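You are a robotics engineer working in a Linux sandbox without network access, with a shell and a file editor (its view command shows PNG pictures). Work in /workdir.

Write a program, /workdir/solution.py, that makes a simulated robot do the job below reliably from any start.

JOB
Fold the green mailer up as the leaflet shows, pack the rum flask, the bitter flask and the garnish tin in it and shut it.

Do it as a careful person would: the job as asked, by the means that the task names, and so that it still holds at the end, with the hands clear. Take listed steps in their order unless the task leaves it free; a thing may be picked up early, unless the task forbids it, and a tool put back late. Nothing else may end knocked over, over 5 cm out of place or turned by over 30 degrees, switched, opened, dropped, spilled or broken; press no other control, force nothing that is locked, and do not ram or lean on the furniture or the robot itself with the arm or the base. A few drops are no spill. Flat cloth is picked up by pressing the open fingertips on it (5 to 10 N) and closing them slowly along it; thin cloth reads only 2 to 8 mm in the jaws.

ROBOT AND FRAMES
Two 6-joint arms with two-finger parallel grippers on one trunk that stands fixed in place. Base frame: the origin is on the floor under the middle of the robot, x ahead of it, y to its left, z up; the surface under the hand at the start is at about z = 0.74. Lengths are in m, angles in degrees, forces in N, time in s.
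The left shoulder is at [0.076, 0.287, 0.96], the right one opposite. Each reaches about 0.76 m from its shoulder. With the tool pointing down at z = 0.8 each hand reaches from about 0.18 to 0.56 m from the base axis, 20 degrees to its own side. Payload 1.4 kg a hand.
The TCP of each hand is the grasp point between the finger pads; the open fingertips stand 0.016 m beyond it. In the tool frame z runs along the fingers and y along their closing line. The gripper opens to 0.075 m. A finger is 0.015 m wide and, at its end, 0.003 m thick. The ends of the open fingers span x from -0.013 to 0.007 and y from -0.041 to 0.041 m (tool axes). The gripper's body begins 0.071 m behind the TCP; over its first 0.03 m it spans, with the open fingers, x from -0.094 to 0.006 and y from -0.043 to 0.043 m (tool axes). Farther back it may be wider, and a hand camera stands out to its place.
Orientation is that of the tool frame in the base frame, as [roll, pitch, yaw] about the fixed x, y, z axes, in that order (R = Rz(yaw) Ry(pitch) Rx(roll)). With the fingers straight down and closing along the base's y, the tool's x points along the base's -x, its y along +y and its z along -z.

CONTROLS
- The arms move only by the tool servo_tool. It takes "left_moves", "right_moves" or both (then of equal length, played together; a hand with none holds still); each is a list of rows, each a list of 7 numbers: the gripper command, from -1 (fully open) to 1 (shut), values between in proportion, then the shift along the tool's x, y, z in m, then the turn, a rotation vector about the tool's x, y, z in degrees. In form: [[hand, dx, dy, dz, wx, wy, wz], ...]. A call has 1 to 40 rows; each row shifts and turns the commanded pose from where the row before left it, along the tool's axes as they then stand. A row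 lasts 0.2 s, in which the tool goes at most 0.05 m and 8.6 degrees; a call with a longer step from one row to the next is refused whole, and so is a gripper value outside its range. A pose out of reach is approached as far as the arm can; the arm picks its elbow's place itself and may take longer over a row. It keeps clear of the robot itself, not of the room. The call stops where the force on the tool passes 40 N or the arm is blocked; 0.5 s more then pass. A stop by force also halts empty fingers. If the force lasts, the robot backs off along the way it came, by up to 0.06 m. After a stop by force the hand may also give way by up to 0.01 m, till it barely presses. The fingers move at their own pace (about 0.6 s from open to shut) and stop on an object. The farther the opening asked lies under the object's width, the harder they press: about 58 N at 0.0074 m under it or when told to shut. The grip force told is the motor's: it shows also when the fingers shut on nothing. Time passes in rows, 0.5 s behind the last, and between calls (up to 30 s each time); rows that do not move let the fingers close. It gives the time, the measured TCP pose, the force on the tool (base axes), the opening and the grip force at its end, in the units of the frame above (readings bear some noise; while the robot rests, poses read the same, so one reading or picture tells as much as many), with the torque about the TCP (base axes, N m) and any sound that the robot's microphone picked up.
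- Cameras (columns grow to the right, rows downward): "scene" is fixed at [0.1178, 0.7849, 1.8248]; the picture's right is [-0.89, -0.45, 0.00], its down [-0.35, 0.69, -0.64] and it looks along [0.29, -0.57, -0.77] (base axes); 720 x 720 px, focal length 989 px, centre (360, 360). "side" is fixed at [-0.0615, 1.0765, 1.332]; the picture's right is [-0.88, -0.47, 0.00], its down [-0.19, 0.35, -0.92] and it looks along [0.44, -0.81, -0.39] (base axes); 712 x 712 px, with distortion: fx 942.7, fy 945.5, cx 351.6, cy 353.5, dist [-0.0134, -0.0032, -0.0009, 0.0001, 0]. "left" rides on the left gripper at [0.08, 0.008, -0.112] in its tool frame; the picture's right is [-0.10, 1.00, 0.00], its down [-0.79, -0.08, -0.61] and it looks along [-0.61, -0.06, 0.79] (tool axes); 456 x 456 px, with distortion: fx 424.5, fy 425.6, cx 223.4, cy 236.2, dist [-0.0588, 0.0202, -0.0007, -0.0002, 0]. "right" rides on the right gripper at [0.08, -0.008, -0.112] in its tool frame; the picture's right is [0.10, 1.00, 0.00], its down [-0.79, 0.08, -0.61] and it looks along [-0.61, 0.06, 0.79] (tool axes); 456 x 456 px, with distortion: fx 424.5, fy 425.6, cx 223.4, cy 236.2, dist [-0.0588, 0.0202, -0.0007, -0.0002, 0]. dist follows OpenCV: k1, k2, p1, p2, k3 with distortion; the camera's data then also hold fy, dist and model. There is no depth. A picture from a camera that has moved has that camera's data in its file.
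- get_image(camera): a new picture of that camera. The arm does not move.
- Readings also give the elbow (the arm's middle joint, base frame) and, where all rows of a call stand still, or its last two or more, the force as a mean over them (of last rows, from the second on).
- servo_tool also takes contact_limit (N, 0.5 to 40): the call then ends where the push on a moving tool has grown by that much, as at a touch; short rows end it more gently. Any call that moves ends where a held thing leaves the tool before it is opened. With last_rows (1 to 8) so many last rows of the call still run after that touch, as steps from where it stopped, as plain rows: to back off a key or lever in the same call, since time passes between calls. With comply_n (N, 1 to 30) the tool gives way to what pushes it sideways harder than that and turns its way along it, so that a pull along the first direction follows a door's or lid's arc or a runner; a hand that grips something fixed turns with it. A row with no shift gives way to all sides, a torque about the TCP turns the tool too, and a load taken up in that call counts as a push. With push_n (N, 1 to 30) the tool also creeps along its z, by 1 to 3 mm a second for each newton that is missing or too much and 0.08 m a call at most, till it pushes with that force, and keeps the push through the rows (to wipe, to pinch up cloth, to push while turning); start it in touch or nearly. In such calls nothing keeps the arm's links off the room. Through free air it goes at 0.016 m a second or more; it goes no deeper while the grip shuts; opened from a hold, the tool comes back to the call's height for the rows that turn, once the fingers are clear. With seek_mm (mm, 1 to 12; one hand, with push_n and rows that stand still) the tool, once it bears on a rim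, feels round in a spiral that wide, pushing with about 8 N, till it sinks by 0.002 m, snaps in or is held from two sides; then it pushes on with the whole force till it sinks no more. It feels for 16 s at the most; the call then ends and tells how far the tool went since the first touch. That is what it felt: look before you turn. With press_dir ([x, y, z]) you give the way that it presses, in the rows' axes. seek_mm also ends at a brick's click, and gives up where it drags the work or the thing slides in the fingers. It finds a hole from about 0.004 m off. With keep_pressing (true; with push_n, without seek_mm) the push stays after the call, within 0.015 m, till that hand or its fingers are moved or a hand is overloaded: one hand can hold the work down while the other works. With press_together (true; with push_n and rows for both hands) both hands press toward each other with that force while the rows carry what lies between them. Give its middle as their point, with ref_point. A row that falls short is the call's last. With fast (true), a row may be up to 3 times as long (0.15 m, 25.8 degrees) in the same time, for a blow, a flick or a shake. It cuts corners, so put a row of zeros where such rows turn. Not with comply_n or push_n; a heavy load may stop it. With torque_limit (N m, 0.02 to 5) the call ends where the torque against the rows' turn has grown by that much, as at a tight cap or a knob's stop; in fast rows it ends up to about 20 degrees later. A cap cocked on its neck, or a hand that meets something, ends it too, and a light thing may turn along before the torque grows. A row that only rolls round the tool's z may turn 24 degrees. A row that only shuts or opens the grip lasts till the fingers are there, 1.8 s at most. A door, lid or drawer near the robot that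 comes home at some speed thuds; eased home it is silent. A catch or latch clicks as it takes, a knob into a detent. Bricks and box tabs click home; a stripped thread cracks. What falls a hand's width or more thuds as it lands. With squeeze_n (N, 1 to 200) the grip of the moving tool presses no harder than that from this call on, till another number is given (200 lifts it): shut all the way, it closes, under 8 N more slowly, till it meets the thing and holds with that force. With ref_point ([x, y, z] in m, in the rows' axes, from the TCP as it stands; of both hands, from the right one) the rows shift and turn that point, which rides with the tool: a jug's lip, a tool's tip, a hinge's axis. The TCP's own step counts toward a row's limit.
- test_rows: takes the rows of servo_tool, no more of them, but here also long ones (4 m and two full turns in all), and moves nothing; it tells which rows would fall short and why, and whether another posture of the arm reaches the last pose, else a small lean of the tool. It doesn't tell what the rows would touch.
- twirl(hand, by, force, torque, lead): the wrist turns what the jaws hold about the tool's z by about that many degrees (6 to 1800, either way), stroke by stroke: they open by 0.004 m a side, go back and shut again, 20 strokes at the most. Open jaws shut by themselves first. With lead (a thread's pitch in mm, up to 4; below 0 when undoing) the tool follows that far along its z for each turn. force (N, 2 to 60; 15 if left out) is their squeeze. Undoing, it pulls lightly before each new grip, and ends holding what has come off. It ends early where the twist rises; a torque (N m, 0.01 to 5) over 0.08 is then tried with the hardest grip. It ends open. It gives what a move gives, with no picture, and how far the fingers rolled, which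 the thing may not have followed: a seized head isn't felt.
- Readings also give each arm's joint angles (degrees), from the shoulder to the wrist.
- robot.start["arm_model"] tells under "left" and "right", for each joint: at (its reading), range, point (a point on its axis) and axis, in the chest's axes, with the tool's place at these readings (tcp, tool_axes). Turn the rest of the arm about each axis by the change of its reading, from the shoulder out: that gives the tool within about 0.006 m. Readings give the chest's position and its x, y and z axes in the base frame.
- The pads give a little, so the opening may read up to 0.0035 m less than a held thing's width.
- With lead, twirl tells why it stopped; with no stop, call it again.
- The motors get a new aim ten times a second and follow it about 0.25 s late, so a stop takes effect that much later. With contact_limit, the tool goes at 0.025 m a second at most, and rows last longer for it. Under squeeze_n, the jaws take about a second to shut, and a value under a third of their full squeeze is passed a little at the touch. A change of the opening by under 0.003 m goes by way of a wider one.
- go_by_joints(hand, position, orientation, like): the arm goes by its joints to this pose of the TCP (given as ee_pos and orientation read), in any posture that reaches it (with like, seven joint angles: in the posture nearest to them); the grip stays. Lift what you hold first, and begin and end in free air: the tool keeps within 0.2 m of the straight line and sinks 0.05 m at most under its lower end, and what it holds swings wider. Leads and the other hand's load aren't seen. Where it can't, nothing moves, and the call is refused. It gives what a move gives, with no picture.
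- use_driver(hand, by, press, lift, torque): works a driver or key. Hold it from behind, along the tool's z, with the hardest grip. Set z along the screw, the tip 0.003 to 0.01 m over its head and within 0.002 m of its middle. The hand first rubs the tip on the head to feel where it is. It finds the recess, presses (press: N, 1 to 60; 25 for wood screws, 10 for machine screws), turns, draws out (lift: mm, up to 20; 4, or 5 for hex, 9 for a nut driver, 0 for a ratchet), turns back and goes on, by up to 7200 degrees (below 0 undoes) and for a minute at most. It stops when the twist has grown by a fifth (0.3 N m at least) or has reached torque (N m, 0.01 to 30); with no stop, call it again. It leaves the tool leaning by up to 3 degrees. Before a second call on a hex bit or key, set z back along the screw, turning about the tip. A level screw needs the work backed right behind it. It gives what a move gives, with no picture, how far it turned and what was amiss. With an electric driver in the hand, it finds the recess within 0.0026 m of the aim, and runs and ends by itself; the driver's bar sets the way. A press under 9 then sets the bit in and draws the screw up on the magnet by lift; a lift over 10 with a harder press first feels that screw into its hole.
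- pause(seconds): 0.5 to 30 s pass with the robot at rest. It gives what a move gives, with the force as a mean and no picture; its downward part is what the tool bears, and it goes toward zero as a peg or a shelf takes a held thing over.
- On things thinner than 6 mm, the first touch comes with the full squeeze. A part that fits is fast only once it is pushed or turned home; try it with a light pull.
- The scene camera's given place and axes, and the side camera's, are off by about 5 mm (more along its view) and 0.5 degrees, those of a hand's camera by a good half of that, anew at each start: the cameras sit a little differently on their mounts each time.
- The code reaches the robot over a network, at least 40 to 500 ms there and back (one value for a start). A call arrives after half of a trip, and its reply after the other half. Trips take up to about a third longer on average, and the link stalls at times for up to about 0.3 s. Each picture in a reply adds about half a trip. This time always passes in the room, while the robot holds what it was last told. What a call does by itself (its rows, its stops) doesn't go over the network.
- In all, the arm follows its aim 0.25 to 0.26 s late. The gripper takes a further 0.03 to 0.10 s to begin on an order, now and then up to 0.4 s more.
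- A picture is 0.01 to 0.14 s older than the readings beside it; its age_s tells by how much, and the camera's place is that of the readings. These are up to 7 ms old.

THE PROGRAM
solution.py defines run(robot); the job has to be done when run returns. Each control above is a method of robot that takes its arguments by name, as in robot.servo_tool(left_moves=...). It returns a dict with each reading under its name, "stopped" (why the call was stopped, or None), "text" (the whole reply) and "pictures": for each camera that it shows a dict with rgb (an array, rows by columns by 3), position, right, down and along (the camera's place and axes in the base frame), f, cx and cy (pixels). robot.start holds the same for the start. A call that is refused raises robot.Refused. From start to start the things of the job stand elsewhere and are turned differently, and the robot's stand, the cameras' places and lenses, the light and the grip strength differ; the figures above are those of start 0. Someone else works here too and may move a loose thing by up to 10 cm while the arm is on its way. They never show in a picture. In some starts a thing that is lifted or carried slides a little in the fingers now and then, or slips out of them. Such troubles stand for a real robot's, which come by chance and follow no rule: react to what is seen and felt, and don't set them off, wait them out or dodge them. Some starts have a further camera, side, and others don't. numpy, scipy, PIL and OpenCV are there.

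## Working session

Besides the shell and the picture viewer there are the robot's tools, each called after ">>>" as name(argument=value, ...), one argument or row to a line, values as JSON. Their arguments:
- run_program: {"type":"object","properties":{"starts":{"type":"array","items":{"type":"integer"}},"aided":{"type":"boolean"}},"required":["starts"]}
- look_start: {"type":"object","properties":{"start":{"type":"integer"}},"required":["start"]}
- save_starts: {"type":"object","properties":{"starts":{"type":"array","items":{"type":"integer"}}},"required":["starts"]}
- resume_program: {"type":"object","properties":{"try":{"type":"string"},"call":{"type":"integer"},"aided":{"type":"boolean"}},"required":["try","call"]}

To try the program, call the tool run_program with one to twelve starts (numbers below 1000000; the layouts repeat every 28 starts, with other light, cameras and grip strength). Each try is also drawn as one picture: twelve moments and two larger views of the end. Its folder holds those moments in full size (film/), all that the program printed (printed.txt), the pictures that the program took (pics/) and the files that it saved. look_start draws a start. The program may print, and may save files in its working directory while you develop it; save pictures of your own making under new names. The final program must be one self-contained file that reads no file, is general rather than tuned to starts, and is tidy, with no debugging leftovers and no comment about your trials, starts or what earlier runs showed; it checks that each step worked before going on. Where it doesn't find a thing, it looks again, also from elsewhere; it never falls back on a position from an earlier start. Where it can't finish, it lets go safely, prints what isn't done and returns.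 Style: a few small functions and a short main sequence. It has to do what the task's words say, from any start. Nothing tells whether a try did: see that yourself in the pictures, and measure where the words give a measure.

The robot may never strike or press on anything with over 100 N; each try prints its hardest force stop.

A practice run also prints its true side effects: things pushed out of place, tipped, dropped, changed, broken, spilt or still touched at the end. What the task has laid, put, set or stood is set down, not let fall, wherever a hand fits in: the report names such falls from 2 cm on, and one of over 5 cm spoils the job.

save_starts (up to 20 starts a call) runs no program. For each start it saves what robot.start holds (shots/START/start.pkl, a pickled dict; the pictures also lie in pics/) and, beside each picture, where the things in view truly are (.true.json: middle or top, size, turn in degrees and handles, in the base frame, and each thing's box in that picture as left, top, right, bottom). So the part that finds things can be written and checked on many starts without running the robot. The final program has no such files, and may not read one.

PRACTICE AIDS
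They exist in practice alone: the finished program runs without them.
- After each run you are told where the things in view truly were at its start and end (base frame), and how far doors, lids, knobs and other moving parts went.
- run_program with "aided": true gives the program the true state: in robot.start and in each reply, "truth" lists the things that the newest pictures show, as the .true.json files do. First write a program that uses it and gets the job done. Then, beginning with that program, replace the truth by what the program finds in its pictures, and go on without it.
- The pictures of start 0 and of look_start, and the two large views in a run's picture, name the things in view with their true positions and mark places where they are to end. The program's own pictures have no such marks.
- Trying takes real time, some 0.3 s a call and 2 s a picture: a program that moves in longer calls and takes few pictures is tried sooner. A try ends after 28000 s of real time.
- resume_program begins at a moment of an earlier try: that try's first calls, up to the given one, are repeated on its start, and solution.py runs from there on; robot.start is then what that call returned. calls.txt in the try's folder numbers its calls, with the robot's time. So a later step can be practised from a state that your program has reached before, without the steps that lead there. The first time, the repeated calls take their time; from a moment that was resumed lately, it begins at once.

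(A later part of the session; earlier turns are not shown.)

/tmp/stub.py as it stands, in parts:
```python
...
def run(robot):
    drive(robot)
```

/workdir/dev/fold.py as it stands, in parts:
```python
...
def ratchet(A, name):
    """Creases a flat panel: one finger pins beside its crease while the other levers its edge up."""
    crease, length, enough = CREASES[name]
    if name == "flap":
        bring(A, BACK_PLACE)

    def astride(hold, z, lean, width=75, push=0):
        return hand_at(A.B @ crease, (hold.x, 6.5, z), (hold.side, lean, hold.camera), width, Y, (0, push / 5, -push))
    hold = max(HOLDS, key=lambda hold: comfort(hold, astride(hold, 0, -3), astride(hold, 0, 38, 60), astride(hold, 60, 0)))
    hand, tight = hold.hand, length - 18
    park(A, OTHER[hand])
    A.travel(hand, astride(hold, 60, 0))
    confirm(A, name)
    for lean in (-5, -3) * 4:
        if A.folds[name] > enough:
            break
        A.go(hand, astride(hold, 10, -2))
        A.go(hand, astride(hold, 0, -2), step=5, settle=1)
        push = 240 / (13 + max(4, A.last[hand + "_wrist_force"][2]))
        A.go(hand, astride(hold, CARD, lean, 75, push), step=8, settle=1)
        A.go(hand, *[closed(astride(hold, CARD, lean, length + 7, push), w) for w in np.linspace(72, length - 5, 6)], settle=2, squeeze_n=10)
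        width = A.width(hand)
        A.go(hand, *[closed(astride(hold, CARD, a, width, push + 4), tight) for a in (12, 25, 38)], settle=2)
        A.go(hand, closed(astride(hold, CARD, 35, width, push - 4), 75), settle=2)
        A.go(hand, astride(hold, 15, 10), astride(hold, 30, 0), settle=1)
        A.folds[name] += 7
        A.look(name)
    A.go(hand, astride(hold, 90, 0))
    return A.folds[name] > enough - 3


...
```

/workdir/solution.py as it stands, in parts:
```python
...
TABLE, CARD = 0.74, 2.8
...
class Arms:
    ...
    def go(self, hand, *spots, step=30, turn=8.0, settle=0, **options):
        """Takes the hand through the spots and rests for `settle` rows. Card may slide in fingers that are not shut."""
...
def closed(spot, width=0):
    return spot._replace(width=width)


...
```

>>> run_program(
  starts=[203,219],
  aided=false,
)

```text
start 203: the program ran to its end; ended at 1433 s after 675 calls; force stops 3, the hardest at 40 N; side effects: none; picture: runs/074_start203/film.png
truly, at the start (base frame, m): green mailer middle [0.339, 0.252, 0.741], turned -80.0 degrees; rum flask middle [0.513, -0.299, 0.76], turned 100.0 degrees; green mailer inside top [0.343, 0.252, 0.743], turned -80.0 degrees; bitter flask middle [0.496, -0.209, 0.76], turned 96.0 degrees; garnish tin middle [0.479, -0.119, 0.759], turned 103.0 degrees; green mailer right front ear middle [0.274, 0.119, 0.741], turned to -0.0 degrees (shut 90.0, open 0.0); green mailer right outer wall middle [0.361, 0.123, 0.741], turned to -0.0 degrees (shut 90.0, open 0.0); green mailer right wall top middle [0.367, 0.089, 0.741], turned to 0.0 degrees (shut 90.0, open 0.0); green mailer right inner wall middle [0.373, 0.055, 0.741], turned to 0.0 degrees (shut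 90.0, open 0.0); green mailer front wall middle [0.253, 0.237, 0.741], turned to 0.0 degrees (shut 90.0, open 0.0); green mailer right back ear middle [0.445, 0.148, 0.741], turned to 0.0 degrees (shut 90.0, open 0.0); green mailer back wall middle [0.426, 0.266, 0.741], turned to -0.0 degrees (shut 90.0, open 0.0); green mailer right lid wing middle [0.53, 0.172, 0.741], turned to 0.0 degrees (shut 90.0, open 0.0); green mailer left front ear middle [0.234, 0.355, 0.741], turned to -0.0 degrees (shut 90.0, open 0.0); green mailer lid middle [0.511, 0.281, 0.741], turned to -0.0 degrees (shut 90.0, open 0.0); green mailer left outer wall middle [0.318, 0.38, 0.741], turned to -0.0 degrees (shut 90.0, open 0.0)
truly, at the end (base frame, m): green mailer middle [0.396, 0.165, 0.741], turned -59.0 degrees; rum flask middle [0.368, 0.217, 0.753], turned 122.0 degrees; green mailer inside top [0.399, 0.167, 0.743], turned -59.0 degrees; bitter flask middle [0.396, 0.178, 0.753], turned 119.0 degrees; garnish tin middle [0.423, 0.123, 0.752], turned 122.0 degrees; goods board middle [0.496, -0.209, 0.745], turned 10.0 degrees; green mailer left wall top middle [0.348, 0.247, 0.805], turned to 88.5 degrees (shut 90.0, open 0.0); green mailer left outer wall middle [0.346, 0.25, 0.773], turned to 89.6 degrees (shut 90.0, open 0.0); green mailer left back ear middle [0.374, 0.263, 0.771], turned to 89.5 degrees (shut 90.0, open 0.0); green mailer left inner wall middle [0.35, 0.244, 0.774], turned to 90.8 degrees (shut 90.0, open 0.0); green mailer left lid wing middle [0.352, 0.241, 0.779], turned to 90.2 degrees (shut 90.0, open 0.0); green mailer left front ear middle [0.318, 0.229, 0.774], turned to 89.5 degrees (shut 90.0, open 0.0); green mailer lid middle [0.396, 0.165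, 0.803], turned to 90.8 degrees (shut 90.0, open 0.0); green mailer right front ear middle [0.415, 0.066, 0.774], turned to 89.5 degrees (shut 90.0, open 0.0); green mailer back wall middle [0.444, 0.194, 0.773], turned to 91.2 degrees (shut 90.0, open 0.0); green mailer right wall top middle [0.445, 0.083, 0.805], turned to 87.0 degrees (shut 90.0, open 0.0)
truly, parts that move: green mailer right front ear turns from 90 (shut) to 0 (open) degrees: -0 at the start, -0 to 163 on the way, 89.5 at the end; green mailer right outer wall turns from 90 (shut) to 0 (open) degrees: -0 at the start, -0.2 to 90.4 on the way, 89.6 at the end; green mailer right wall top turns from 90 (shut) to 0 (open) degrees: 0 at the start, -0.1 to 99.1 on the way, 87 at the end; green mailer right inner wall turns from 90 (shut) to 0 (open) degrees: 0 at the start, 0 to 108.8 on the way, 92.3 at the end; green mailer front wall turns from 90 (shut) to 0 (open) degrees: 0 at the start, 0 to 89.2 on the way, 83.9 at the end; green mailer right back ear turns from 90 (shut) to 0 (open) degrees: 0 at the start, -44.8 to 163.3 on the way, 89.5 at the end; green mailer back wall turns from 90 (shut) to 0 (open) degrees: -0 at the start, -0.6 to 120.3 on the way, 91.2 at the end; green mailer right lid wing turns from 90 (shut) to 0 (open) degrees: 0 at the start, -41.2 to 172 on the way, 94.8 at the end
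While trying to crease the front wall: stopped in row 5 (left hand): the force on the tool passed its limit at 40 N (the readings are from after the stop); the commanded pose is now the measured one.
While trying to crease the front wall: stopped in row 4 (left hand): the force on the tool passed its limit at 40 N (the readings are from after the stop); the commanded pose is now the measured one.
While trying to crease the front wall: stopped in row 2 (left hand): the force on the tool passed its limit at 40 N (the readings are from after the stop); the commanded pose is now the measured one.
The mailer is folded, packed and shut.

start 219: the program ran to its end; ended at 1160 s after 544 calls; force stops 0; side effects: none; picture: runs/074_start219/film.png
truly, at the start (base frame, m): green mailer middle [0.43, 0.259, 0.741], turned -86.0 degrees; rum flask middle [0.395, -0.161, 0.76], turned 20.0 degrees; green mailer inside top [0.434, 0.259, 0.743], turned -86.0 degrees; bitter flask middle [0.482, -0.13, 0.76], turned 16.0 degrees; garnish tin middle [0.569, -0.099, 0.759], turned 23.0 degrees; green mailer front wall middle [0.342, 0.252, 0.741], turned to 0.0 degrees (shut 90.0, open 0.0); green mailer right front ear middle [0.353, 0.133, 0.741], turned to -0.0 degrees (shut 90.0, open 0.0); green mailer right outer wall middle [0.44, 0.129, 0.741], turned to -0.0 degrees (shut 90.0, open 0.0); green mailer right wall top middle [0.442, 0.095, 0.741], turned to 0.0 degrees (shut 90.0, open 0.0); green mailer left front ear middle [0.335, 0.372, 0.741], turned to -0.0 degrees (shut 90.0, open 0.0); green mailer right inner wall middle [0.445, 0.06, 0.741], turned to 0.0 degrees (shut 90.0, open 0.0); green mailer back wall middle [0.518, 0.266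, 0.741], turned to -0.0 degrees (shut 90.0, open 0.0); green mailer left outer wall middle [0.42, 0.389, 0.741], turned to -0.0 degrees (shut 90.0, open 0.0); green mailer right back ear middle [0.525, 0.146, 0.741], turned to 0.0 degrees (shut 90.0, open 0.0); goods board middle [0.482, -0.13, 0.745], turned -70.0 degrees; green mailer left wall top middle [0.418, 0.423, 0.741], turned to 0.0 degrees (shut 90.0, open 0.0)
truly, at the end (base frame, m): green mailer middle [0.395, 0.16, 0.741], turned -61.0 degrees; green mailer inside top [0.399, 0.162, 0.743], turned -61.0 degrees; bitter flask middle [0.389, 0.17, 0.753], turned -61.0 degrees; garnish tin middle [0.422, 0.117, 0.752], turned 117.0 degrees; goods board middle [0.482, -0.13, 0.745], turned -70.0 degrees; green mailer right front ear middle [0.41, 0.059, 0.774], turned to 89.5 degrees (shut 90.0, open 0.0); green mailer right wall top middle [0.441, 0.076, 0.805], turned to 88.4 degrees (shut 90.0, open 0.0); green mailer right outer wall middle [0.442, 0.073, 0.773], turned to 89.6 degrees (shut 90.0, open 0.0); green mailer left wall top middle [0.349, 0.243, 0.805], turned to 88.5 degrees (shut 90.0, open 0.0); green mailer right lid wing middle [0.437, 0.083, 0.781], turned to 89.8 degrees (shut 90.0, open 0.0); green mailer right inner wall middle [0.439, 0.079, 0.774], turned to 91.0 degrees (shut 90.0, open 0.0); green mailer left outer wall middle [0.348, 0.246, 0.773], turned to 89.6 degrees (shut 90.0, open 0.0); green mailer left front ear middle [0.319, 0.226, 0.774], turned to 89.7 degrees (shut 90.0, open 0.0); green mailer left inner wall middle [0.351, 0.24, 0.774], turned to 90.9 degrees (shut 90.0, open 0.0); green mailer left lid wing middle [0.353, 0.236, 0.781], turned to 89.0 degrees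 (shut 90.0, open 0.0); green mailer left back ear middle [0.376, 0.258, 0.771], turned to 89.5 degrees (shut 90.0, open 0.0)
truly, parts that move: green mailer front wall turns from 90 (shut) to 0 (open) degrees: 0 at the start, 0 to 89.2 on the way, 83.9 at the end; green mailer right front ear turns from 90 (shut) to 0 (open) degrees: -0 at the start, -0 to 158.9 on the way, 89.5 at the end; green mailer right outer wall turns from 90 (shut) to 0 (open) degrees: -0 at the start, -0.1 to 90.4 on the way, 89.6 at the end; green mailer right wall top turns from 90 (shut) to 0 (open) degrees: 0 at the start, 0 to 97.6 on the way, 88.4 at the end; green mailer left front ear turns from 90 (shut) to 0 (open) degrees: -0 at the start, -0 to 167.4 on the way, 89.7 at the end; green mailer right inner wall turns from 90 (shut) to 0 (open) degrees: 0 at the start, 0 to 107.9 on the way, 91 at the end; green mailer back wall turns from 90 (shut) to 0 (open) degrees: -0 at the start, -0.9 to 156.3 on the way, 91.2 at the end; green mailer left outer wall turns from 90 (shut) to 0 (open) degrees: -0 at the start, -0.1 to 90.5 on the way, 89.6 at the end
The mailer is folded, packed and shut.
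```

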